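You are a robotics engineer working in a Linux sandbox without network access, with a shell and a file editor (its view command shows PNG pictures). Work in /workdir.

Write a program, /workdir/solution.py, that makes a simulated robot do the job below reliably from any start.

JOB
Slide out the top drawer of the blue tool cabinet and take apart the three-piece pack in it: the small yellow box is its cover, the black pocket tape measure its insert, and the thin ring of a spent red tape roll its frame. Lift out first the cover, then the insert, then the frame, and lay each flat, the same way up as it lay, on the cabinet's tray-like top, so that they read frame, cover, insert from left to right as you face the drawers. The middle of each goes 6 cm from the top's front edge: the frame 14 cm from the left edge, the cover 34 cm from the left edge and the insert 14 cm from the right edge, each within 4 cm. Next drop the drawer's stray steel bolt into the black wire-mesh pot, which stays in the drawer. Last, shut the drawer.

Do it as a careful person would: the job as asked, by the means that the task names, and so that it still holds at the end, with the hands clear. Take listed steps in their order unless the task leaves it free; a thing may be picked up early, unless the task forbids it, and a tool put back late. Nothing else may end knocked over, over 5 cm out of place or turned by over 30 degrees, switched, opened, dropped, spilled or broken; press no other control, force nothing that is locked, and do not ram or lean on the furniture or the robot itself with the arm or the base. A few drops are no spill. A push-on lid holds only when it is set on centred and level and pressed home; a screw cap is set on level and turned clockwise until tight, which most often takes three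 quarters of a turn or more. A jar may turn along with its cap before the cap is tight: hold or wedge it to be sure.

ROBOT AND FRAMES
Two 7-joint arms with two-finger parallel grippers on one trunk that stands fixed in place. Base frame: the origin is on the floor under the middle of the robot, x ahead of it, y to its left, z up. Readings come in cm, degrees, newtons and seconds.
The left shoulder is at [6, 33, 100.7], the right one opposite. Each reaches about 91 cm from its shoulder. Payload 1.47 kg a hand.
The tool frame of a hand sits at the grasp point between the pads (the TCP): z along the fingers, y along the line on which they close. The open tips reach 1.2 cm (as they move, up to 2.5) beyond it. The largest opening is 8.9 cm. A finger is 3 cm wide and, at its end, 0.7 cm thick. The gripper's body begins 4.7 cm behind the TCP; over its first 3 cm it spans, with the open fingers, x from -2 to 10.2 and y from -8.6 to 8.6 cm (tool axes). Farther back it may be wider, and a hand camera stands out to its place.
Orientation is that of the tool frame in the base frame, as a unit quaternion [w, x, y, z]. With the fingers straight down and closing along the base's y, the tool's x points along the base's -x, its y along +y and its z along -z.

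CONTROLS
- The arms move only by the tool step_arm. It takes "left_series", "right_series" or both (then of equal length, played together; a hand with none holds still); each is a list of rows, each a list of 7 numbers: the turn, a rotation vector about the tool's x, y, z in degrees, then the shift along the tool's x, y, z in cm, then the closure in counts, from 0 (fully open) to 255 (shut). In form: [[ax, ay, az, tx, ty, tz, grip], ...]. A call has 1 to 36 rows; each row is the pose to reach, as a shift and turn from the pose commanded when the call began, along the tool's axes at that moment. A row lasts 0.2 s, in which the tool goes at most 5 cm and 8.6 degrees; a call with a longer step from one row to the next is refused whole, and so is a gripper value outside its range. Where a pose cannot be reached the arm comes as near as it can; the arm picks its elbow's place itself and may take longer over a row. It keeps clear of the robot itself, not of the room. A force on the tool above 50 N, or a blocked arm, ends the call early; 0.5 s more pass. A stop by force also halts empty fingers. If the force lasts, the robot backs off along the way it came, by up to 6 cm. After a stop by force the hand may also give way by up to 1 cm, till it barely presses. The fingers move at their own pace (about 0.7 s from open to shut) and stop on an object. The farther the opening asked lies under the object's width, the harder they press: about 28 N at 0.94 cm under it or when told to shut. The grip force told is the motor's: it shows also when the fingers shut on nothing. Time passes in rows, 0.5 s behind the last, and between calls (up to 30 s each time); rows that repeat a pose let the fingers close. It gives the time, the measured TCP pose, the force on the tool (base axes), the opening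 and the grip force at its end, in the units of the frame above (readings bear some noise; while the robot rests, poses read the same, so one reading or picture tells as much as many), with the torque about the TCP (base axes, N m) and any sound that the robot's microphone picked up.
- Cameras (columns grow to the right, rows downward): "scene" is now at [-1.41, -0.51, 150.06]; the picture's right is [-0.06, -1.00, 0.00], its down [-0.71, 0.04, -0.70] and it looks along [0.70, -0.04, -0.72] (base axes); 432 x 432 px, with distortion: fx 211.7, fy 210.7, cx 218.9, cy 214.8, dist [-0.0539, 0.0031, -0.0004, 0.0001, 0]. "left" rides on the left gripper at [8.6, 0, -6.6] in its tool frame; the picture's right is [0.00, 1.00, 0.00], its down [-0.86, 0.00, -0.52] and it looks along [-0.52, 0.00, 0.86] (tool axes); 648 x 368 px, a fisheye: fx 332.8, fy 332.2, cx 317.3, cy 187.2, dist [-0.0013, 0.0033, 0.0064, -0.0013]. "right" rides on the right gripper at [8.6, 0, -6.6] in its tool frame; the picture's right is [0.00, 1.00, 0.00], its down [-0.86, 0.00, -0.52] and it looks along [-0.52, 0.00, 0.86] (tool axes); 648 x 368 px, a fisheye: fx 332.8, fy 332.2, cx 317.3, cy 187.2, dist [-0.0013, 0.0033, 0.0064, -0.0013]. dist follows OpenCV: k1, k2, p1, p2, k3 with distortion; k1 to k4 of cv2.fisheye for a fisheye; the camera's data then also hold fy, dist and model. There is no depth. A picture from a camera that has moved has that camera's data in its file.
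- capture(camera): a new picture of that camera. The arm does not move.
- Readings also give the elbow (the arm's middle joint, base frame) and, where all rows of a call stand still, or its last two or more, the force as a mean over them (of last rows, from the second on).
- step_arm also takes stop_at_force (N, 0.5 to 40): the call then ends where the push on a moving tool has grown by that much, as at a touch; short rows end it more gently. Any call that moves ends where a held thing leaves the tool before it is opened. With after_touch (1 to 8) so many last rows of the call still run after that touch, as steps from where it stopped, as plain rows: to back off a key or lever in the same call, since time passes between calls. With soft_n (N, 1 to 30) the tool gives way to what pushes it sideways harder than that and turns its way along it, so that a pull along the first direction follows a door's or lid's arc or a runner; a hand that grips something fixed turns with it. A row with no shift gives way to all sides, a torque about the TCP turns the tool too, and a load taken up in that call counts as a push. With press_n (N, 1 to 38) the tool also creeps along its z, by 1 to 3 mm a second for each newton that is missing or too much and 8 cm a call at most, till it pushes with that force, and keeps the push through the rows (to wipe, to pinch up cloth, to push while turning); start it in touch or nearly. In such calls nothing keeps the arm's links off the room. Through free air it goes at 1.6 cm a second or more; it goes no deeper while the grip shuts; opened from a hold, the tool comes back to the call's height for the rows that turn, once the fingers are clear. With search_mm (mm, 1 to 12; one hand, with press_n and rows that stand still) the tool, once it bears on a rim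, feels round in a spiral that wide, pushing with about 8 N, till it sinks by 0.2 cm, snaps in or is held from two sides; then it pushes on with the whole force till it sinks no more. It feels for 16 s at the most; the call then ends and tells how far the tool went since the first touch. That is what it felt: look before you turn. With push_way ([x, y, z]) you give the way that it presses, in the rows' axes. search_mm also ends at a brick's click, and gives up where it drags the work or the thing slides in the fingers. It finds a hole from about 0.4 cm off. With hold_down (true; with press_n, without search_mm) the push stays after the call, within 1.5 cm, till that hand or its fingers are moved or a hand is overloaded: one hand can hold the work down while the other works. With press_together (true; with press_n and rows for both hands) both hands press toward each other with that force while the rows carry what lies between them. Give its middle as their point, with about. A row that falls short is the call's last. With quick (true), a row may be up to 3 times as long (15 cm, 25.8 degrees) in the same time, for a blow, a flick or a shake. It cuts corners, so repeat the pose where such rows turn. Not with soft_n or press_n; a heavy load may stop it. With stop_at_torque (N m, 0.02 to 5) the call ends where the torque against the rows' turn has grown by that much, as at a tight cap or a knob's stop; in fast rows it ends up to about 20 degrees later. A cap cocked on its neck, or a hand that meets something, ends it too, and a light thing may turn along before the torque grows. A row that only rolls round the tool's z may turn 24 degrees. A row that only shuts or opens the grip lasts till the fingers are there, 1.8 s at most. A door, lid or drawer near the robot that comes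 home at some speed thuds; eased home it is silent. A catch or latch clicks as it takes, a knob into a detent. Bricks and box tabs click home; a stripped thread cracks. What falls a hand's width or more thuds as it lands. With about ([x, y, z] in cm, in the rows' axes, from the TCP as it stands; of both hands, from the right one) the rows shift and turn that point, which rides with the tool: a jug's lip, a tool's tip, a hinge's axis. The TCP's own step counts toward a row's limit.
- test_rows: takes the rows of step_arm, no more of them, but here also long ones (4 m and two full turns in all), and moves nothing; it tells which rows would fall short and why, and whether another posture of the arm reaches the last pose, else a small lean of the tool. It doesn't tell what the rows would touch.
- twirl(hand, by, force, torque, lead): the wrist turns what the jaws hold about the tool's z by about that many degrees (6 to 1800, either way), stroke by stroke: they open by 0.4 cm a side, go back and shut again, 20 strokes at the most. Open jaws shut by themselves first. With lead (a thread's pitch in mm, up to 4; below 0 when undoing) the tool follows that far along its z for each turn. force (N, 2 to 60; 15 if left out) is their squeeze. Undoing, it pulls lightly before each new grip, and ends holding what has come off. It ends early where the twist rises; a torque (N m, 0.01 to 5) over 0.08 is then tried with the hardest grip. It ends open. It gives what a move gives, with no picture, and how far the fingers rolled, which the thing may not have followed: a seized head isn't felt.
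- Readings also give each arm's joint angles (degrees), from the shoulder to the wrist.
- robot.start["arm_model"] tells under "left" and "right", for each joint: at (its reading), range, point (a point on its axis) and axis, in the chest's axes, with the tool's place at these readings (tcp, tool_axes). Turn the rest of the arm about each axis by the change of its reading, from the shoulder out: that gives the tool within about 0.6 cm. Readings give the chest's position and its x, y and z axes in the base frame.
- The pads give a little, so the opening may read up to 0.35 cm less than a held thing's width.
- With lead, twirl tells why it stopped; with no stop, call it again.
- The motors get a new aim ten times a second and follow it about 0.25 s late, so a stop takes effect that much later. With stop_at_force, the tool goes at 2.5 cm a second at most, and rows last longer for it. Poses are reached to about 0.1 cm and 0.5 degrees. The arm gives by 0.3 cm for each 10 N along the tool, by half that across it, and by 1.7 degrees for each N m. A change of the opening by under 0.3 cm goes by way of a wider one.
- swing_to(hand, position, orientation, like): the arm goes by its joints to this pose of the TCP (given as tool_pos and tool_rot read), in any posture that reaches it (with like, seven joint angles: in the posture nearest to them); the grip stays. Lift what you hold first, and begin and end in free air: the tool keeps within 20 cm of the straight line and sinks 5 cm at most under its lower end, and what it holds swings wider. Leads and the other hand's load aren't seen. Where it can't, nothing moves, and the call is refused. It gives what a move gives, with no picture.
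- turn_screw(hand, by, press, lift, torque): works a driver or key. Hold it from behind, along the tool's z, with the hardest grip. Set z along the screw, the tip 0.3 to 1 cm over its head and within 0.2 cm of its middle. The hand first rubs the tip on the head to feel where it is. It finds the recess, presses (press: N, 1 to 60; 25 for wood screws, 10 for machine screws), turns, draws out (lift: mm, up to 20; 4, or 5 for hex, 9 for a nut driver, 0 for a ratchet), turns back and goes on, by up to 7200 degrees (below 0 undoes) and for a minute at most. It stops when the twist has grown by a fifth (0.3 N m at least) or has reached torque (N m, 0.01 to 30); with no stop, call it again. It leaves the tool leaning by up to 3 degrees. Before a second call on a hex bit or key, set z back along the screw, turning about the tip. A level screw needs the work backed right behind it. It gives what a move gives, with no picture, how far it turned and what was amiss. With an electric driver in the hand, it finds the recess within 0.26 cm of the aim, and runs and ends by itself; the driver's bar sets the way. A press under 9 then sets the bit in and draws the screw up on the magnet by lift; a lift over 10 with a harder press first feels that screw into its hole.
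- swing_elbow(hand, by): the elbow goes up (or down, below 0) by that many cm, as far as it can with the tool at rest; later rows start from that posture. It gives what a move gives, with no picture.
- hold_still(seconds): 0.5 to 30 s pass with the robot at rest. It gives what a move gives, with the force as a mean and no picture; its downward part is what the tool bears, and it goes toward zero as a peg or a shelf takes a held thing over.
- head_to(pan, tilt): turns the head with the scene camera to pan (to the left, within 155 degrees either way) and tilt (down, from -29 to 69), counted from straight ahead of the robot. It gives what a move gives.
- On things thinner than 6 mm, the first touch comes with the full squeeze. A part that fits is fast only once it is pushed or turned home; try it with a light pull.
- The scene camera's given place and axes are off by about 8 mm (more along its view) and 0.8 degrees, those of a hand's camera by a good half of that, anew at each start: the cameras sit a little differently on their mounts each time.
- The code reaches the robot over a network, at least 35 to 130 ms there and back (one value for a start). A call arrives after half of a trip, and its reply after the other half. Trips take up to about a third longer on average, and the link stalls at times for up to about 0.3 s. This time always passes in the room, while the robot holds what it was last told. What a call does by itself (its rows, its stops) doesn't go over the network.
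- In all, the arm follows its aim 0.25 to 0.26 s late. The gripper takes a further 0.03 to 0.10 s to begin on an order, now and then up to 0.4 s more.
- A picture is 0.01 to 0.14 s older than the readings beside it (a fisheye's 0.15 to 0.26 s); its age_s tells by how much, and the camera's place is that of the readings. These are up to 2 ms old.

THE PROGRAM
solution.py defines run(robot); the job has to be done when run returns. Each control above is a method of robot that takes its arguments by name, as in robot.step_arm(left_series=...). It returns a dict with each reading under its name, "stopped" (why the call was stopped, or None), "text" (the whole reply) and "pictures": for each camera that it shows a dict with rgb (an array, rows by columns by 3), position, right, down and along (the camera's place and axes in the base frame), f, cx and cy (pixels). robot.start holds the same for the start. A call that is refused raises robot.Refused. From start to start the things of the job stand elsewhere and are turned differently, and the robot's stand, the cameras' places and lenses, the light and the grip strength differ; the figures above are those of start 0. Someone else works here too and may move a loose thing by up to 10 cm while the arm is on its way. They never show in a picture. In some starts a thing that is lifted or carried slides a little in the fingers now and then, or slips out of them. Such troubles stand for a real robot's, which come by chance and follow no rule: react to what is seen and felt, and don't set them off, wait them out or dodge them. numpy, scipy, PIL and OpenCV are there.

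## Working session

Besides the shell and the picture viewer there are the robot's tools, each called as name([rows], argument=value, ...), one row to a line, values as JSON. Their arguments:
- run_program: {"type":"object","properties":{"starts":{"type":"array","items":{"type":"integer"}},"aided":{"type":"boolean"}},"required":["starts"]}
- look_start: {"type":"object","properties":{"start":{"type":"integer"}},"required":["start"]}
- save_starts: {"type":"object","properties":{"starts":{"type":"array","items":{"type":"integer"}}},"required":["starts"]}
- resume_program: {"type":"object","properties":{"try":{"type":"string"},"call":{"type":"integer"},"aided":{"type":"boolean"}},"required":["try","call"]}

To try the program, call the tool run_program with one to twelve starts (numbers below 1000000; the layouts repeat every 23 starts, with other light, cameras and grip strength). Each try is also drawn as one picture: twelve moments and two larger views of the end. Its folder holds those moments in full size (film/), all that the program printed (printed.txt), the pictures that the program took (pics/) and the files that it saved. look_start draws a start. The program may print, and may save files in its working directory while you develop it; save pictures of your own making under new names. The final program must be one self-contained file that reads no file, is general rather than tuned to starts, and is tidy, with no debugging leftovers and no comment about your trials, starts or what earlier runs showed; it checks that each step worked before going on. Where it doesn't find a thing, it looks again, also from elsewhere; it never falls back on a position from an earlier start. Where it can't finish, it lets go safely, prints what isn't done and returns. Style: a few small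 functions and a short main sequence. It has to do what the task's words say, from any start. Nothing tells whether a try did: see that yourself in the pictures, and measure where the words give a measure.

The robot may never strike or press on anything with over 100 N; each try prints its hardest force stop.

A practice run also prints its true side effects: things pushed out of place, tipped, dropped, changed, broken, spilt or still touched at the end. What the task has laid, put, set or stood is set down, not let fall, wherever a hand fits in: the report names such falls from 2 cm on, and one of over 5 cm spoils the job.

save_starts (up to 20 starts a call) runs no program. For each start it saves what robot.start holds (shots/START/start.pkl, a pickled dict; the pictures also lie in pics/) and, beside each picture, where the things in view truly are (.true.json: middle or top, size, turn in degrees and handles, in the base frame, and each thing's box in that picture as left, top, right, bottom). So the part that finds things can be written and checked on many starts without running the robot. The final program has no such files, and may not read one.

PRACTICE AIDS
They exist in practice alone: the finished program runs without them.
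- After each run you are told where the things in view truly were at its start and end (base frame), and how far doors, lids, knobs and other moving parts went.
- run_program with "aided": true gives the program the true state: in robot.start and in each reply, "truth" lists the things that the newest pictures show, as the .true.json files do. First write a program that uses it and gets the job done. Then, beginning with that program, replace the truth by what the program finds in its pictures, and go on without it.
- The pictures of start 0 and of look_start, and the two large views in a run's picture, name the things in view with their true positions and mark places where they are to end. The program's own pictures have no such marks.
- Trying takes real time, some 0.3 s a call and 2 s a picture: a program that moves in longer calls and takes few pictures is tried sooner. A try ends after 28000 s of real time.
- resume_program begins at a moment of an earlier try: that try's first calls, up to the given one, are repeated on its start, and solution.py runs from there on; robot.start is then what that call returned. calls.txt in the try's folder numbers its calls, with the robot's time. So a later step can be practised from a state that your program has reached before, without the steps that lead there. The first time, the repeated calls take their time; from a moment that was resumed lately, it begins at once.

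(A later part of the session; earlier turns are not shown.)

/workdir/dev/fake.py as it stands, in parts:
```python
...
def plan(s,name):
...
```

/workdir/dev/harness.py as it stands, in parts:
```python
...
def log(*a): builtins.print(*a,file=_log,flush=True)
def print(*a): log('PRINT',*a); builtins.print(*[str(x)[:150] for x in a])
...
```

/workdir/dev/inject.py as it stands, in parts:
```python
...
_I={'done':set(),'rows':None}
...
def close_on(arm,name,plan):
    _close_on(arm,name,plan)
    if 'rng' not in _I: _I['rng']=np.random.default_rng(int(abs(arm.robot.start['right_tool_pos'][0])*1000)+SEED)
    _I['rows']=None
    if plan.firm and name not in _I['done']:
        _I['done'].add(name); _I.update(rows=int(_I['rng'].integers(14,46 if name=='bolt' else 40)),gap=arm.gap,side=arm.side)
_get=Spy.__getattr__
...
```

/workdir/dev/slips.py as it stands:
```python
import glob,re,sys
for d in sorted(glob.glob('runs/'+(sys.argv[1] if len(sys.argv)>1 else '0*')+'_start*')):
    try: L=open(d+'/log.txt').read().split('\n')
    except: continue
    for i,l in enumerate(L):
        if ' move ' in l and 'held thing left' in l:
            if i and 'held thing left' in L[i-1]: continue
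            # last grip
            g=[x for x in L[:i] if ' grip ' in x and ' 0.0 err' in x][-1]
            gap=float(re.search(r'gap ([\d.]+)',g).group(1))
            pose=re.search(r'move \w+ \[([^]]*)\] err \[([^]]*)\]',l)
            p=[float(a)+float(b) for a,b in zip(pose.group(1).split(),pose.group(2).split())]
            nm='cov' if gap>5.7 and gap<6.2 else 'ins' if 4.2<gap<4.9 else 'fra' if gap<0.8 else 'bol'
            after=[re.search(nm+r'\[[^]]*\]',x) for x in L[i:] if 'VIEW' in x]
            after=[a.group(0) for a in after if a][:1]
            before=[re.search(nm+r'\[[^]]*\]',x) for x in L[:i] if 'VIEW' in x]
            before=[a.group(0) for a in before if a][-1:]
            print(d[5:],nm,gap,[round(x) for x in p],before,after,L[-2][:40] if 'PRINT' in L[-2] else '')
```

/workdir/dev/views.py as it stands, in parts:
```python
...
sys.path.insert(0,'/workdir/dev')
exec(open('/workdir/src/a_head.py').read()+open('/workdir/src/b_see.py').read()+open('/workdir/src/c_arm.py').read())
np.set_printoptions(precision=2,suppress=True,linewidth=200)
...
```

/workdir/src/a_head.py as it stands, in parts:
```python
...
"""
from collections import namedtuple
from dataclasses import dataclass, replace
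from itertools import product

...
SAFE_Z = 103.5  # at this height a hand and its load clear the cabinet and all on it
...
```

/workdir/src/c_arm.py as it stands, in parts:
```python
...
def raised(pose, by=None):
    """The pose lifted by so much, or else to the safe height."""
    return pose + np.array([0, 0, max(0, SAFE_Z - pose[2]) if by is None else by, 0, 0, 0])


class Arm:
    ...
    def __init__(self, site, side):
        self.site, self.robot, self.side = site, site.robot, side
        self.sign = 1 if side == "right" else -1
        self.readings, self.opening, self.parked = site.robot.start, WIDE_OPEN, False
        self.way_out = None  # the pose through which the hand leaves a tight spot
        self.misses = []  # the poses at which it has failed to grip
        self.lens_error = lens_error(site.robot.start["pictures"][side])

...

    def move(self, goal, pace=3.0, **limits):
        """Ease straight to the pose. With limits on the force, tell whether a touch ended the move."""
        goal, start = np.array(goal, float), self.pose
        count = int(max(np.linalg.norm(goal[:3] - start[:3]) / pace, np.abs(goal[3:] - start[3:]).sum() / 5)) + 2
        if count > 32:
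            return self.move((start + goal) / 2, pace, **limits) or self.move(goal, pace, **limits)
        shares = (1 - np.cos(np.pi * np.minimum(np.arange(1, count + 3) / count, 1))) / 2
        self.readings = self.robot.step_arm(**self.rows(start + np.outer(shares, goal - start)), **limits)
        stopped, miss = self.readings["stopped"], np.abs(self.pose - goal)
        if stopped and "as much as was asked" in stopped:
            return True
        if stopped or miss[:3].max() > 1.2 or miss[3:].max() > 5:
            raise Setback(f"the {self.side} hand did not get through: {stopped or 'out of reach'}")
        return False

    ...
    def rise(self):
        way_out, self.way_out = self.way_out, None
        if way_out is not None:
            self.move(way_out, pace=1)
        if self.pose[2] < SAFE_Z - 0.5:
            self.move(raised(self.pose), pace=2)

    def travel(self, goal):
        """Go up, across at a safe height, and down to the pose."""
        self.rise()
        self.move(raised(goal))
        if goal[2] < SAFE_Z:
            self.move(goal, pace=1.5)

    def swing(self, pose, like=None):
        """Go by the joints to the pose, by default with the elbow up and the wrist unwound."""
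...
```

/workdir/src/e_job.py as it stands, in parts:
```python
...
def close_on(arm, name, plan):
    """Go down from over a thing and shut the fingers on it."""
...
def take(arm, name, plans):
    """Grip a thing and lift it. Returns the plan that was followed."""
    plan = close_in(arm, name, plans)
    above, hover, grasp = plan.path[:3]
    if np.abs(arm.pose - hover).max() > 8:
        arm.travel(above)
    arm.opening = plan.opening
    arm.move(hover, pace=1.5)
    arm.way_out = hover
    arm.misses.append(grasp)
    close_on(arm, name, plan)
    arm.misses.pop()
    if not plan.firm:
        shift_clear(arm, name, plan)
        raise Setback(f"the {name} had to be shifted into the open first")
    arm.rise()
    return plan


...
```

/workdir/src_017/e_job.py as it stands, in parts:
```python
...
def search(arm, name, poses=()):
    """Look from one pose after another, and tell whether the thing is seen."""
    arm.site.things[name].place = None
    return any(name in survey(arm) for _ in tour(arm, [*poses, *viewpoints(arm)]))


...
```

```bash
cd /workdir && python - <<'EOF'
p='src/c_arm.py'; s=open(p).read()
s=s.replace("""        self.rise()
        self.move(raised(goal))
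        if goal[2] < SAFE_Z:
            self.move(goal, pace=1.5)
""","""        self.rise()
        with self.attempt(goal):
            self.move(raised(goal))
            if goal[2] < SAFE_Z:
                self.move(goal, pace=1.5)
""")
s=s.replace("""    def move(self, goal, pace=3.0, **limits):""","""    @contextmanager
    def attempt(self, pose):
        \"\"\"If what is done within fails, the pose stays noted as one to avoid.\"\"\"
        self.misses.append(pose)
        yield
        self.misses.pop()

    def move(self, goal, pace=3.0, **limits):""")
s=s.replace("# the poses at which it has failed to grip","# the poses that it has failed to reach or to grip at")
open(p,'w').write(s)
p='src/a_head.py'; s=open(p).read()
s=s.replace("from collections import namedtuple\n","from collections import namedtuple\nfrom contextlib import contextmanager\n")
open(p,'w').write(s)
p='src/e_job.py'; s=open(p).read()
s=s.replace("""    arm.misses.append(grasp)
    close_on(arm, name, plan)
    arm.misses.pop()
""","""    with arm.attempt(grasp):
        close_on(arm, name, plan)
""")
open(p,'w').write(s)
s=open('dev/inject.py').read()
s=s.replace("if plan.firm and name not in _I['done']:","if plan.firm and name!='bolt' and name not in _I['done']:").replace("integers(14,46 if name=='bolt' else 40)","integers(14,44)")
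open('dev/inject_pieces.py','w').write(s)
EOF
grep -n "misses\|attempt" src/*.py; dev/mk.sh; echo SEED=3 >> solution.py; cat dev/inject_pieces.py >> solution.py; python -m py_compile solution.py
```

```text
src/c_arm.py:44:        self.misses = []  # the poses that it has failed to reach or to grip at
src/c_arm.py:90:    def attempt(self, pose):
src/c_arm.py:92:        self.misses.append(pose)
src/c_arm.py:94:        self.misses.pop()
src/c_arm.py:130:        with self.attempt(goal):
src/d_plan.py:37:            misses = sum(all(np.abs(pose - miss) < [3, 3, 2, 10, 5, 5]) for pose in plan.path for miss in arm.misses)
src/d_plan.py:38:            cost = plan.cost + 30 * max(0, 1.5 - room) + 40 * misses
src/e_job.py:211:    with arm.attempt(grasp):
```

run_program(starts=[1,3,5,6,8,9,11,13,14,16,18,22], aided=true)

```text
start 1: the program ran to its end; ended at 488 s after 231 calls; force stops 0; side effects: roll spent tipped; roll spent was dropped, not set down; pocket rule was dropped, not set down; washer box was let fall 4 cm into its place; picture: runs/035_start1/film.png
truly, at the start (base frame, cm): top tool cabinet drawer middle [81.2, 5.0, 85.2], slid to 0.0 (shut 0.0, open 37.5); tool cabinet top top [91.8, 5.0, 96.0], turned -90.0 degrees
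truly, at the end (base frame, cm): top tool cabinet drawer middle [81.2, 5.0, 85.2], slid to -0.0 (shut 0.0, open 37.5); washer box middle [75.6, 5.3, 97.5], turned -179.0 degrees; tool cabinet top top [91.8, 5.0, 96.0], turned -90.0 degrees; pocket tape measure middle [74.7, -14.6, 97.3], turned -180.0 degrees; spent tape roll middle [75.7, 25.7, 97.0], turned 152.0 degrees; pen pot middle [97.3, -9.3, 86.8], turned 164.0 degrees
truly, parts that move: top tool cabinet drawer slides from 0 (shut) to 375 (open) mm: 0 at the start, 0 to 375 on the way, -0 at the end; second tool cabinet drawer slides from 0 (shut) to 375 (open) mm: 0 at the start, 0 to 0 on the way, 0 at the end; third tool cabinet drawer slides from 0 (shut) to 375 (open) mm: 0 at the start, 0 to 0 on the way, 0 at the end
Setback: the left hand did not get through: the held thing left the tool (let go on purpose)
Setback: the right hand did not get through: the held thing left the tool (let go on purpose)
Setback: the left hand did not get through: the held thing left the tool (let go on purpose)
Setback: the right hand did not get through: stopped in row 28 (right hand): the held thing left the tool; the commanded pose is now the measured one
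Setback: the bolt had to be shifted into the open first
The job is done.

start 3: the program ran to its end; ended at 420 s after 202 calls; force stops 0; side effects: washer box was dropped, not set down; pocket rule was dropped, not set down; roll spent was dropped, not set down; picture: runs/035_start3/film.png
truly, at the start (base frame, cm): top tool cabinet drawer middle [81.2, 5.0, 85.2], slid to 0.0 (shut 0.0, open 37.5); tool cabinet top top [91.8, 5.0, 96.0], turned -90.0 degrees
truly, at the end (base frame, cm): top tool cabinet drawer middle [81.2, 5.0, 85.2], slid to -0.0 (shut 0.0, open 37.5); washer box middle [76.8, 5.7, 97.5], turned 165.0 degrees; tool cabinet top top [91.8, 5.0, 96.0], turned -90.0 degrees; pocket tape measure middle [75.0, -14.4, 97.3], turned 179.0 degrees; spent tape roll middle [76.6, 25.7, 97.0], turned 170.0 degrees
truly, parts that move: top tool cabinet drawer slides from 0 (shut) to 375 (open) mm: 0 at the start, 0 to 375 on the way, -0 at the end; second tool cabinet drawer slides from 0 (shut) to 375 (open) mm: 0 at the start, 0 to 0 on the way, 0 at the end; third tool cabinet drawer slides from 0 (shut) to 375 (open) mm: 0 at the start, 0 to 0 on the way, 0 at the end; fourth tool cabinet drawer slides from 0 (shut) to 375 (open) mm: 0 at the start, 0 to 0 on the way, 0 at the end
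Setback: the left hand did not get through: the held thing left the tool (let go on purpose)
Setback: the right hand did not get through: the held thing left the tool (let go on purpose)
Setback: the left hand did not get through: the held thing left the tool (let go on purpose)
The job is done.

start 5: the program ran to its end; ended at 451 s after 221 calls; force stops 0; side effects: washer box was let fall 5 cm into its place; spent tape roll was let fall 3 cm into its place; picture: runs/035_start5/film.png
truly, at the start (base frame, cm): top tool cabinet drawer middle [57.4, -57.4, 85.2], slid to 0.0 (shut 0.0, open 37.5); tool cabinet top top [64.9, -64.9, 96.0], turned -135.0 degrees
truly, at the end (base frame, cm): top tool cabinet drawer middle [57.4, -57.4, 85.2], slid to -0.0 (shut 0.0, open 37.5); washer box middle [54.5, -53.5, 97.5], turned 132.0 degrees; tool cabinet top top [64.9, -64.9, 96.0], turned -135.0 degrees; pocket tape measure middle [39.0, -66.6, 97.3], turned 134.0 degrees; spent tape roll middle [67.5, -39.9, 97.0], turned 132.0 degrees
truly, parts that move: top tool cabinet drawer slides from 0 (shut) to 375 (open) mm: 0 at the start, 0 to 294.6 on the way, -0 at the end; second tool cabinet drawer slides from 0 (shut) to 375 (open) mm: 0 at the start, 0 to 0 on the way, 0 at the end; third tool cabinet drawer slides from 0 (shut) to 375 (open) mm: 0 at the start, 0 to 0 on the way, 0 at the end; fourth tool cabinet drawer slides from 0 (shut) to 375 (open) mm: 0 at the start, 0 to 0 on the way, 0 at the end
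Setback: the right hand did not get through: the held thing left the tool (let go on purpose)
Setback: the right hand did not get through: the held thing left the tool (let go on purpose)
Setback: the right hand did not get through: the held thing left the tool (let go on purpose)
Setback: the bolt had to be shifted into the open first
The job is done.

start 6: the program ran to its end; ended at 273 s after 98 calls; force stops 0; side effects: washer box tipped; washer box was dropped, not set down; washer box was let fall 18 cm into its place; picture: runs/035_start6/film.png
truly, at the start (base frame, cm): top tool cabinet drawer middle [86.2, 0.0, 85.2], slid to 0.0 (shut 0.0, open 37.5); tool cabinet top top [96.8, 0.0, 96.0], turned -90.0 degrees
truly, at the end (base frame, cm): top tool cabinet drawer middle [48.7, 0.0, 85.2], slid to 37.49 (shut 0.0, open 37.5); washer box middle [68.1, 4.8, 83.4], turned -16.0 degrees; tool cabinet top top [96.8, 0.0, 96.0], turned -90.0 degrees; pocket tape measure middle [50.1, -0.1, 83.2], turned -179.0 degrees; spent tape roll middle [50.1, -0.1, 82.9], turned 179.0 degrees; bolt middle [71.8, -18.3, 82.8], turned -81.0 degrees; pen pot middle [57.4, 3.5, 86.8], turned 111.0 degrees; marker pen middle [50.4, 20.0, 82.8], turned 180.0 degrees; second tool cabinet drawer middle [86.2, 0.0, 72.6], slid to 0.0 (shut 0.0, open 37.5)
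truly, parts that move: top tool cabinet drawer slides from 0 (shut) to 375 (open) mm: 0 at the start, 0 to 375 on the way, 374.9 at the end; second tool cabinet drawer slides from 0 (shut) to 375 (open) mm: 0 at the start, 0 to 0 on the way, 0 at the end; third tool cabinet drawer slides from 0 (shut) to 375 (open) mm: 0 at the start, 0 to 0 on the way, 0 at the end
Setback: the left hand did not get through: the held thing left the tool (let go on purpose)
Setback: the hand finds no clear way
Setback: the hand finds no clear way
Setback: the hand finds no clear way
Setback: the hand finds no clear way
Setback: the hand finds no clear way
Setback: the hand finds no clear way
Setback: the hand finds no clear way
Setback: the hand finds no clear way
Setback: the hand finds no clear way
Setback: the hand finds no clear way
Setback: the hand finds no clear way
Setback: the hand finds no clear way
Setback: the hand finds no clear way
Setback: the hand finds no clear way
Setback: the hand finds no clear way
Setback: the hand finds no clear way
Setback: the hand finds no clear way
Setback: the hand finds no clear way
Setback: the hand finds no clear way
Not done: lay out the cover; lay out the insert; lay out the frame; drop the bolt into the pot; check the pieces; shut the drawer; check the pieces on

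start 8: the program ran to its end; ended at 503 s after 241 calls; force stops 0; side effects: washer box was let fall 3 cm into its place; picture: runs/035_start8/film.png
truly, at the start (base frame, cm): top tool cabinet drawer middle [76.2, 0.0, 85.2], slid to 0.0 (shut 0.0, open 37.5); tool cabinet top top [86.8, 0.0, 96.0], turned -90.0 degrees
truly, at the end (base frame, cm): top tool cabinet drawer middle [76.2, 0.0, 85.2], slid to -0.0 (shut 0.0, open 37.5); washer box middle [71.0, 0.7, 97.5], turned 179.0 degrees; tool cabinet top top [86.8, 0.0, 96.0], turned -90.0 degrees; pocket tape measure middle [69.8, -19.3, 97.3], turned 180.0 degrees; spent tape roll middle [71.1, 20.6, 97.0], turned -160.0 degrees
truly, parts that move: top tool cabinet drawer slides from 0 (shut) to 375 (open) mm: 0 at the start, 0 to 375 on the way, -0 at the end; second tool cabinet drawer slides from 0 (shut) to 375 (open) mm: 0 at the start, 0 to 0 on the way, 0 at the end; third tool cabinet drawer slides from 0 (shut) to 375 (open) mm: 0 at the start, 0 to 0 on the way, 0 at the end
Setback: the left hand did not get through: the held thing left the tool (let go on purpose)
Setback: the right hand did not get through: the held thing left the tool (let go on purpose)
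Setback: the fingers do not get down beside the insert
Setback: the left hand did not get through: stopped in row 9 (left hand): the held thing left the tool; the commanded pose is now the measured one
The job is done.

start 9: the program ran to its end; ended at 415 s after 203 calls; force stops 0; side effects: roll spent was dropped, not set down; washer box was dropped, not set down; picture: runs/035_start9/film.png
truly, at the start (base frame, cm): top tool cabinet drawer middle [76.2, 10.0, 85.2], slid to 0.0 (shut 0.0, open 37.5); tool cabinet top top [86.8, 10.0, 96.0], turned -90.0 degrees
truly, at the end (base frame, cm): top tool cabinet drawer middle [76.2, 10.0, 85.2], slid to -0.0 (shut 0.0, open 37.5); washer box middle [70.7, 10.1, 97.5], turned 180.0 degrees; tool cabinet top top [86.8, 10.0, 96.0], turned -90.0 degrees; pocket tape measure middle [69.7, -10.0, 97.3], turned -178.0 degrees; spent tape roll middle [70.7, 30.1, 97.0], turned -135.0 degrees; pen pot middle [96.3, 2.8, 86.8], turned 98.0 degrees
truly, parts that move: top tool cabinet drawer slides from 0 (shut) to 375 (open) mm: 0 at the start, 0 to 375 on the way, -0 at the end; second tool cabinet drawer slides from 0 (shut) to 375 (open) mm: 0 at the start, 0 to 0 on the way, 0 at the end; third tool cabinet drawer slides from 0 (shut) to 375 (open) mm: 0 at the start, 0 to 0 on the way, 0 at the end
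Setback: the left hand did not get through: the held thing left the tool (let go on purpose)
Setback: the left hand did not get through: stopped in row 11 (left hand): the held thing left the tool; the commanded pose is now the measured one
Setback: the right hand did not get through: the held thing left the tool (let go on purpose)
Setback: the left hand did not get through: the held thing left the tool (let go on purpose)
The job is done.

start 11: the program ran to its end; ended at 807 s after 522 calls; force stops 0; side effects: pocket rule tipped; pocket rule was dropped, not set down; pocket tape measure was let fall 17 cm into its place; picture: runs/035_start11/film.png
truly, at the start (base frame, cm): top tool cabinet drawer middle [81.2, 5.0, 85.2], slid to 0.0 (shut 0.0, open 37.5); tool cabinet top top [91.8, 5.0, 96.0], turned -90.0 degrees
truly, at the end (base frame, cm): top tool cabinet drawer middle [43.7, 5.0, 85.2], slid to 37.49 (shut 0.0, open 37.5); washer box middle [75.6, 5.2, 97.5], turned 180.0 degrees; tool cabinet top top [91.8, 5.0, 96.0], turned -90.0 degrees; pocket tape measure middle [69.1, -20.2, 83.2], turned 149.0 degrees; spent tape roll middle [45.3, 5.0, 82.9], turned -180.0 degrees; bolt middle [44.2, -5.8, 82.8], turned -142.0 degrees; pen pot middle [61.0, -20.2, 86.8], turned 119.0 degrees; marker pen middle [45.4, 25.0, 82.8], turned 180.0 degrees
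truly, parts that move: top tool cabinet drawer slides from 0 (shut) to 375 (open) mm: 0 at the start, 0 to 375 on the way, 374.9 at the end; second tool cabinet drawer slides from 0 (shut) to 375 (open) mm: 0 at the start, 0 to 0 on the way, 0 at the end; third tool cabinet drawer slides from 0 (shut) to 375 (open) mm: 0 at the start, 0 to 0 on the way, 0 at the end
Setback: the left hand did not get through: the held thing left the tool (let go on purpose)
Setback: the right hand did not get through: the held thing left the tool (let go on purpose)
Setback: the insert is not to be seen
Setback: the insert is not to be seen
Setback: the insert is not to be seen
Setback: the insert is not to be seen
Setback: the insert is not to be seen
Setback: the insert is not to be seen
Setback: the insert is not to be seen
Setback: the insert is not to be seen
Setback: the insert is not to be seen
Setback: the insert is not to be seen
Setback: the insert is not to be seen
Setback: the insert is not to be seen
Setback: the insert is not to be seen
Setback: the insert is not to be seen
Setback: the insert is not to be seen
Setback: the insert is not to be seen
Setback: the insert is not to be seen
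Setback: the insert is not to be seen
Setback: the insert is not to be seen
Not done: lay out the insert; lay out the frame; drop the bolt into the pot; check the pieces; shut the drawer; check the pieces once more; take the h

start 13: the program ran to its end; ended at 459 s after 218 calls; force stops 0; side effects: pocket rule was dropped, not set down; washer box was dropped, not set down; picture: runs/035_start13/film.png
truly, at the start (base frame, cm): top tool cabinet drawer middle [81.2, 0.0, 85.2], slid to 0.0 (shut 0.0, open 37.5); tool cabinet top top [91.8, 0.0, 96.0], turned -90.0 degrees
truly, at the end (base frame, cm): top tool cabinet drawer middle [81.2, 0.0, 85.2], slid to -0.0 (shut 0.0, open 37.5); washer box middle [76.5, 0.2, 97.5], turned 164.0 degrees; tool cabinet top top [91.8, 0.0, 96.0], turned -90.0 degrees; pocket tape measure middle [74.4, -19.8, 97.3], turned 179.0 degrees; spent tape roll middle [75.9, 20.5, 97.0], turned -168.0 degrees
truly, parts that move: top tool cabinet drawer slides from 0 (shut) to 375 (open) mm: 0 at the start, 0 to 375 on the way, -0 at the end; second tool cabinet drawer slides from 0 (shut) to 375 (open) mm: 0 at the start, 0 to 0 on the way, 0 at the end; third tool cabinet drawer slides from 0 (shut) to 375 (open) mm: 0 at the start, 0 to 0 on the way, 0 at the end
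Setback: the left hand did not get through: the held thing left the tool (let go on purpose)
Setback: the right hand did not get through: the held thing left the tool (let go on purpose)
Setback: the left hand did not get through: the held thing left the tool (let go on purpose)
The job is done.

start 14: the program ran to its end; ended at 432 s after 209 calls; force stops 0; side effects: pocket tape measure was let fall 4 cm into its place; spent tape roll was let fall 2 cm into its place; picture: runs/035_start14/film.png
truly, at the start (base frame, cm): top tool cabinet drawer middle [76.2, 5.0, 85.2], slid to 0.0 (shut 0.0, open 37.5); tool cabinet top top [86.8, 5.0, 96.0], turned -90.0 degrees
truly, at the end (base frame, cm): top tool cabinet drawer middle [76.2, 5.0, 85.2], slid to -0.0 (shut 0.0, open 37.5); washer box middle [70.7, 4.5, 97.5], turned 180.0 degrees; tool cabinet top top [86.8, 5.0, 96.0], turned -90.0 degrees; pocket tape measure middle [69.4, -15.1, 97.3], turned -178.0 degrees; spent tape roll middle [71.2, 25.8, 97.0], turned -179.0 degrees
truly, parts that move: top tool cabinet drawer slides from 0 (shut) to 375 (open) mm: 0 at the start, 0 to 375 on the way, -0 at the end; second tool cabinet drawer slides from 0 (shut) to 375 (open) mm: 0 at the start, 0 to 0 on the way, 0 at the end; third tool cabinet drawer slides from 0 (shut) to 375 (open) mm: 0 at the start, 0 to 0 on the way, 0 at the end
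Setback: the left hand did not get through: the held thing left the tool (let go on purpose)
Setback: the right hand did not get through: the held thing left the tool (let go on purpose)
Setback: the left hand did not get through: the held thing left the tool (let go on purpose)
The job is done.

start 16: the program ran to its end; ended at 407 s after 195 calls; force stops 0; side effects: pocket tape measure was let fall 4 cm into its place; picture: runs/035_start16/film.png
truly, at the start (base frame, cm): top tool cabinet drawer middle [76.2, 5.0, 85.2], slid to 0.0 (shut 0.0, open 37.5); tool cabinet top top [86.8, 5.0, 96.0], turned -90.0 degrees
truly, at the end (base frame, cm): top tool cabinet drawer middle [76.2, 5.0, 85.2], slid to -0.0 (shut 0.0, open 37.5); washer box middle [70.9, 4.7, 97.5], turned -179.0 degrees; tool cabinet top top [86.8, 5.0, 96.0], turned -90.0 degrees; pocket tape measure middle [69.5, -15.7, 97.3], turned 175.0 degrees; spent tape roll middle [70.8, 24.5, 97.0], turned -177.0 degrees; bolt middle [94.8, -15.5, 83.2], turned 1.0 degrees; pen pot middle [94.4, -15.5, 86.8], turned 94.0 degrees
truly, parts that move: top tool cabinet drawer slides from 0 (shut) to 375 (open) mm: 0 at the start, 0 to 375 on the way, -0 at the end; second tool cabinet drawer slides from 0 (shut) to 375 (open) mm: 0 at the start, 0 to 0 on the way, 0 at the end; third tool cabinet drawer slides from 0 (shut) to 375 (open) mm: 0 at the start, 0 to 0 on the way, 0 at the end
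Setback: the left hand did not get through: the held thing left the tool (let go on purpose)
Setback: the right hand did not get through: the held thing left the tool (let go on purpose)
Setback: the left hand did not get through: the held thing left the tool (let go on purpose)
The job is done.

start 18: the program ran to its end; ended at 1007 s after 623 calls; force stops 0; side effects: roll spent tipped; roll spent was dropped, not set down; spent tape roll was let fall 14 cm into its place; picture: runs/035_start18/film.png
truly, at the start (base frame, cm): top tool cabinet drawer middle [64.5, -57.4, 85.2], slid to 0.0 (shut 0.0, open 37.5); tool cabinet top top [72.0, -64.9, 96.0], turned -135.0 degrees
truly, at the end (base frame, cm): top tool cabinet drawer middle [40.2, -33.1, 85.2], slid to 34.31 (shut 0.0, open 37.5); washer box middle [60.9, -53.6, 97.5], turned 135.0 degrees; tool cabinet top top [72.0, -64.9, 96.0], turned -135.0 degrees; pocket tape measure middle [45.7, -66.8, 97.3], turned 135.0 degrees; spent tape roll middle [48.6, -38.6, 86.1], turned 149.0 degrees; bolt middle [22.8, -52.5, 82.8], turned 139.0 degrees; pen pot middle [38.0, -49.7, 86.8], turned -145.0 degrees; marker pen middle [55.6, -20.2, 82.8], turned 135.0 degrees
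truly, parts that move: top tool cabinet drawer slides from 0 (shut) to 375 (open) mm: 0 at the start, 0 to 343.2 on the way, 343.1 at the end; second tool cabinet drawer slides from 0 (shut) to 375 (open) mm: 0 at the start, 0 to 0 on the way, 0 at the end; third tool cabinet drawer slides from 0 (shut) to 375 (open) mm: 0 at the start, 0 to 0 on the way, 0 at the end; fourth tool cabinet drawer slides from 0 (shut) to 375 (open) mm: 0 at the start, 0 to 0 on the way, 0 at the end
Setback: the right hand did not get through: the held thing left the tool (let go on purpose)
Setback: the right hand did not get through: the held thing left the tool (let go on purpose)
Setback: the right hand did not get through: the held thing left the tool (let go on purpose)
Setback: the frame is not to be seen
Setback: the frame is not to be seen
Setback: the frame is not to be seen
Setback: the frame is not to be seen
Setback: the frame is not to be seen
Setback: the frame is not to be seen
Setback: the frame is not to be seen
Setback: the frame is not to be seen
Setback: the frame is not to be seen
Setback: the frame is not to be seen
Setback: the frame is not to be seen
Setback: the frame is not to be seen
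Setback: the frame is not to be seen
Setback: the frame is not to be seen
Setback: the frame is not to be seen
Setback: the frame is not to be seen
Setback: the frame is not to be seen
Setback: the frame is not to be seen
Setback: the frame is not to be seen
Not done: lay out the frame; drop the bolt into the pot; check the pieces; shut the drawer; check the pieces once more; take the hands clear

start 22: the program ran to its end; ended at 467 s after 226 calls; force stops 0; side effects: washer box was let fall 4 cm into its place; pocket tape measure was let fall 3 cm into its place; picture: runs/035_start22/film.png
truly, at the start (base frame, cm): top tool cabinet drawer middle [81.2, 0.0, 85.2], slid to 0.0 (shut 0.0, open 37.5); tool cabinet top top [91.8, 0.0, 96.0], turned -90.0 degrees
truly, at the end (base frame, cm): top tool cabinet drawer middle [81.2, 0.0, 85.2], slid to -0.0 (shut 0.0, open 37.5); washer box middle [76.9, -1.6, 97.5], turned -169.0 degrees; tool cabinet top top [91.8, 0.0, 96.0], turned -90.0 degrees; pocket tape measure middle [74.3, -19.9, 97.3], turned -168.0 degrees; spent tape roll middle [76.6, 19.9, 97.0], turned -176.0 degrees; pen pot middle [103.8, -13.8, 86.8], turned 40.0 degrees
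truly, parts that move: top tool cabinet drawer slides from 0 (shut) to 375 (open) mm: 0 at the start, 0 to 375 on the way, -0 at the end; second tool cabinet drawer slides from 0 (shut) to 375 (open) mm: 0 at the start, 0 to 0 on the way, 0 at the end; third tool cabinet drawer slides from 0 (shut) to 375 (open) mm: 0 at the start, 0 to 0 on the way, 0 at the end
Setback: the right hand did not get through: stopped in row 2 (right hand): the held thing left the tool; the commanded pose is now the measured one
Setback: the right hand did not get through: the held thing left the tool (let go on purpose)
Setback: the left hand did not get through: the held thing left the tool (let go on purpose)
Setback: the bolt had to be shifted into the open first
The job is done.
```

```bash
cd /workdir && (python dev/slips.py 035; python dev/slips.py 029; python dev/slips.py 034) | grep -v " bol " | sed "s/PRINT.*//; s/\['[a-z]*//g; s/'\]//g" | awk '{printf "%s %s hand %s%s%s pitch %s  -> %s\n",$2,$1,$4,$5,$6,$8,$11}' | sort -k1,1 -k4.2,4n | grep "^fra\|0\.0\]$\|." | grep -v "^cov.*84.5" | cut -c1-110
```

```text
cov 029_start2 hand [-17,-1,104, pitch 15,  -> [-16.6,-0.1,81.9,-179.0,19.0]
cov 029_start20 hand [-12,0,104, pitch 15,  -> [-15.9,0.6,81.9,-164.4,18.0]
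cov 029_start3 hand [7,0,104, pitch 25,  -> [4.1,0.1,96.0,165.1,7.0]
cov 029_start5 hand [-11,0,104, pitch 0,  -> [-13.3,-7.0,81.9,-169.9,24.0]
cov 029_start6 hand [-2,-1,103, pitch 45,  -> [-1.2,-1.6,81.9,-34.4,180.0]
cov 029_start8 hand [1,0,103, pitch 20,  -> [-4.3,0.0,81.9,176.0,0.0]
cov 035_start1 hand [7,0,103, pitch 25,  -> [7.1,-0.2,96.0,-179.3,0.0]
cov 035_start11 hand [7,0,101, pitch 25,  -> [7.0,0.0,96.0,-179.4,0.0]
cov 035_start14 hand [-9,0,104, pitch 20,  -> [-16.3,1.4,81.9,-161.7,18.0]
cov 035_start16 hand [7,0,100, pitch 20,  -> [7.1,-0.1,96.0,-179.1,0.0]
cov 035_start18 hand [2,0,104, pitch 0,  -> [-5.9,-0.3,81.9,179.3,0.0]
cov 035_start22 hand [7,0,102, pitch 30,  -> [8.1,-1.3,96.0,-168.1,0.0]
cov 035_start5 hand [7,0,103, pitch 0,  -> [7.3,0.1,96.0,177.3,0.0]
cov 035_start6 hand [3,0,103, pitch 40,  -> [-5.6,3.6,81.9,-15.4,180.0]
cov 035_start8 hand [7,0,102, pitch 20,  -> [7.0,0.0,96.0,179.0,0.0]
fra 029_start0 hand [-8,6,103, pitch 15,  -> [-14.2,0.5,81.9,167.3,0.0]
fra 029_start1 hand [-19,-1,104, pitch 15,  -> [-18.0,6.3,81.9,106.8,180.0]
fra 029_start13 hand [-23,4,103, pitch 15,  -> [-23.5,3.3,81.9,-177.6,0.0]
fra 029_start17 hand [-21,-3,103, pitch 15,  -> [-22.6,-5.9,81.9,171.0,0.0]
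fra 029_start18 hand [1,11,104, pitch 10,  -> [2.2,9.9,81.1,-175.7,90.0]
fra 029_start20 hand [-23,4,103, pitch 0,  -> [-13.8,0.9,81.1,164.6,90.0]
fra 029_start3 hand [7,16,104, pitch 15,  -> [5.9,18.4,96.0,-164.9,0.0]
fra 029_start8 hand [-24,3,103, pitch 5,  -> [-23.7,-0.6,81.9,-168.0,0.0]
fra 029_start9 hand [-23,5,101, pitch 5,  -> [-22.5,6.0,81.9,-178.7,0.0]
fra 034_start2 hand [-1,11,103, pitch 4,  -> [-13.1,6.1,81.9,-177.7,0.0]
fra 035_start1 hand [-17,8,103, pitch 10,  -> [-18.9,7.5,81.9,133.7,180.0]
fra 035_start13 hand [7,24,104, pitch 15,  -> [3.7,19.4,96.0,178.3,8.0]
fra 035_start14 hand [7,24,102, pitch 5,  -> [7.1,21.3,96.0,-178.7,0.0]
fra 035_start16 hand [-18,0,104, pitch 5,  -> [-21.2,-5.3,81.9,-176.1,0.0]
fra 035_start18 hand [-5,7,103, pitch 10,  -> [-12.0,2.0,81.1,-165.7,90.0]
fra 035_start22 hand [-24,4,103, pitch 15,  -> [-23.8,4.8,81.9,179.9,0.0]
fra 035_start3 hand [-24,-5,104, pitch 15,  -> [-24.3,-4.7,81.9,176.3,0.0]
fra 035_start5 hand [7,16,101, pitch 0,  -> [6.8,18.9,96.0,177.3,0.0]
fra 035_start8 hand [-24,4,103, pitch 5,  -> [-23.4,-0.3,81.9,-163.0,0.0]
fra 035_start9 hand [-18,6,104, pitch 0,  -> [-16.1,9.6,81.9,-166.7,0.0]
ins 029_start0 hand [-14,-6,103, pitch 15,  -> [-12.9,-6.7,81.9,-158.7,0.0]
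ins 029_start1 hand [-10,-9,103, pitch 15,  -> [-14.4,-3.6,81.9,-172.2,0.0]
ins 029_start13 hand [-14,-7,103, pitch 15,  -> [-14.5,-3.8,81.9,163.4,0.0]
ins 029_start17 hand [6,-20,103, pitch 15,  -> [4.4,-19.9,96.0,179.0,0.0]
ins 029_start18 hand [-7,-10,104, pitch 0,  -> [-11.8,-6.6,81.9,179.3,0.0]
ins 029_start2 hand [-23,-1,104, pitch 10,  -> [-23.5,-0.7,81.9,178.0,21.0]
ins 029_start2 hand [4,-19,103, pitch 10,  -> [-4.6,-15.3,81.9,-7.0,180.0]
ins 029_start20 hand [-10,-9,104, pitch 10,  -> [-15.5,-6.9,81.9,178.6,0.0]
ins 029_start3 hand [-24,0,103, pitch 20,  -> [-24.3,2.3,81.9,-166.9,27.0]
ins 029_start5 hand [1,-16,103, pitch 0,  -> [-1.5,-12.9,81.9,-178.9,0.0]
ins 029_start8 hand [-19,-4,103, pitch 5,  -> [-23.9,-0.9,81.9,-163.0,21.0]
ins 029_start9 hand [-7,-11,104, pitch 10,  -> [-13.3,-7.3,81.9,-179.7,0.0]
ins 034_start4 hand [-23,0,94, pitch 15,  -> [-23.9,-0.2,81.9,173.0,21.0]
ins 035_start1 hand [-23,0,104, pitch 15,  -> [-23.2,-0.2,81.9,170.7,21.0]
ins 035_start11 hand [4,-19,104, pitch 15,  -> [0.7,-25.4,81.9,149.6,180.0]
ins 035_start13 hand [-23,0,103, pitch 15,  -> [-22.8,-0.1,81.9,-169.7,20.0]
ins 035_start14 hand [6,-20,103, pitch 10,  -> [5.5,-19.6,96.0,-177.7,0.0]
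ins 035_start16 hand [6,-20,103, pitch 10,  -> [5.6,-20.4,96.0,174.9,0.0]
ins 035_start18 hand [6,-20,103, pitch 0,  -> [4.8,-19.0,96.0,-179.7,0.0]
ins 035_start22 hand [6,-20,103, pitch 15,  -> [5.7,-19.6,96.0,-167.1,0.0]
ins 035_start3 hand [-1,-16,103, pitch 20,  -> [-6.6,-10.7,81.9,138.3,0.0]
ins 035_start5 hand [6,-20,104, pitch 0,  -> [5.7,-20.1,96.0,179.3,0.0]
ins 035_start8 hand [6,-20,104, pitch 5,  -> [2.8,-16.8,96.0,-180.0,12.0]
ins 035_start9 hand [6,-20,102, pitch 10,  -> [6.2,-20.0,96.0,-177.7,0.0]
```

```bash
cd /workdir && grep -rho "spent tape roll[^}]*" runs/00*/printed.txt runs/00*/*.txt runs/01*/*.txt 2>/dev/null | grep size | head -2 | cut -c1-300; python - <<'EOF'
import glob,re,numpy as np
E=[]
for f in sorted(glob.glob('runs/0[23]*_start*/log.txt')):
    L=open(f).read().split('\n')
    for i,l in enumerate(L):
        if 'see frame [' in l and 'VIEW' in L[i-1] and 'move' in L[i-2]:
            m=re.search(r'err \[([^]]*)\]',l); p=re.search(r'move \w+ \[([^]]*)\]',L[i-2])
            if m and p:
                p=np.array(p[1].split(),float); e=np.array(m[1].split(),float)
                if p[2]<96: a=np.radians(p[3]); E.append([np.cos(a)*e[0]+np.sin(a)*e[1],-np.sin(a)*e[0]+np.cos(a)*e[1]])
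E=np.array(E); print(len(E),E.mean(0),E.std(0),np.percentile(np.abs(E[:,1]),[50,75,90,99]))
EOF
```

```text
spent tape roll', 'centre': [46.6, 5.0, 82.9], 'size': [8.5, 8.5, 2.0], 'yaw': 180.0, 'tilt': 0, 'foot_top_z': [81.9, 83.9]
spent tape roll', 'centre': [48.4, 5.0, 82.9], 'size': [8.5, 8.5, 2.0], 'yaw': 180.0, 'tilt': 0, 'foot_top_z': [81.9, 83.9]
118 [0.11871124 0.03439426] [0.08845161 0.12331291] [0.09   0.15   0.19   0.3349]
```

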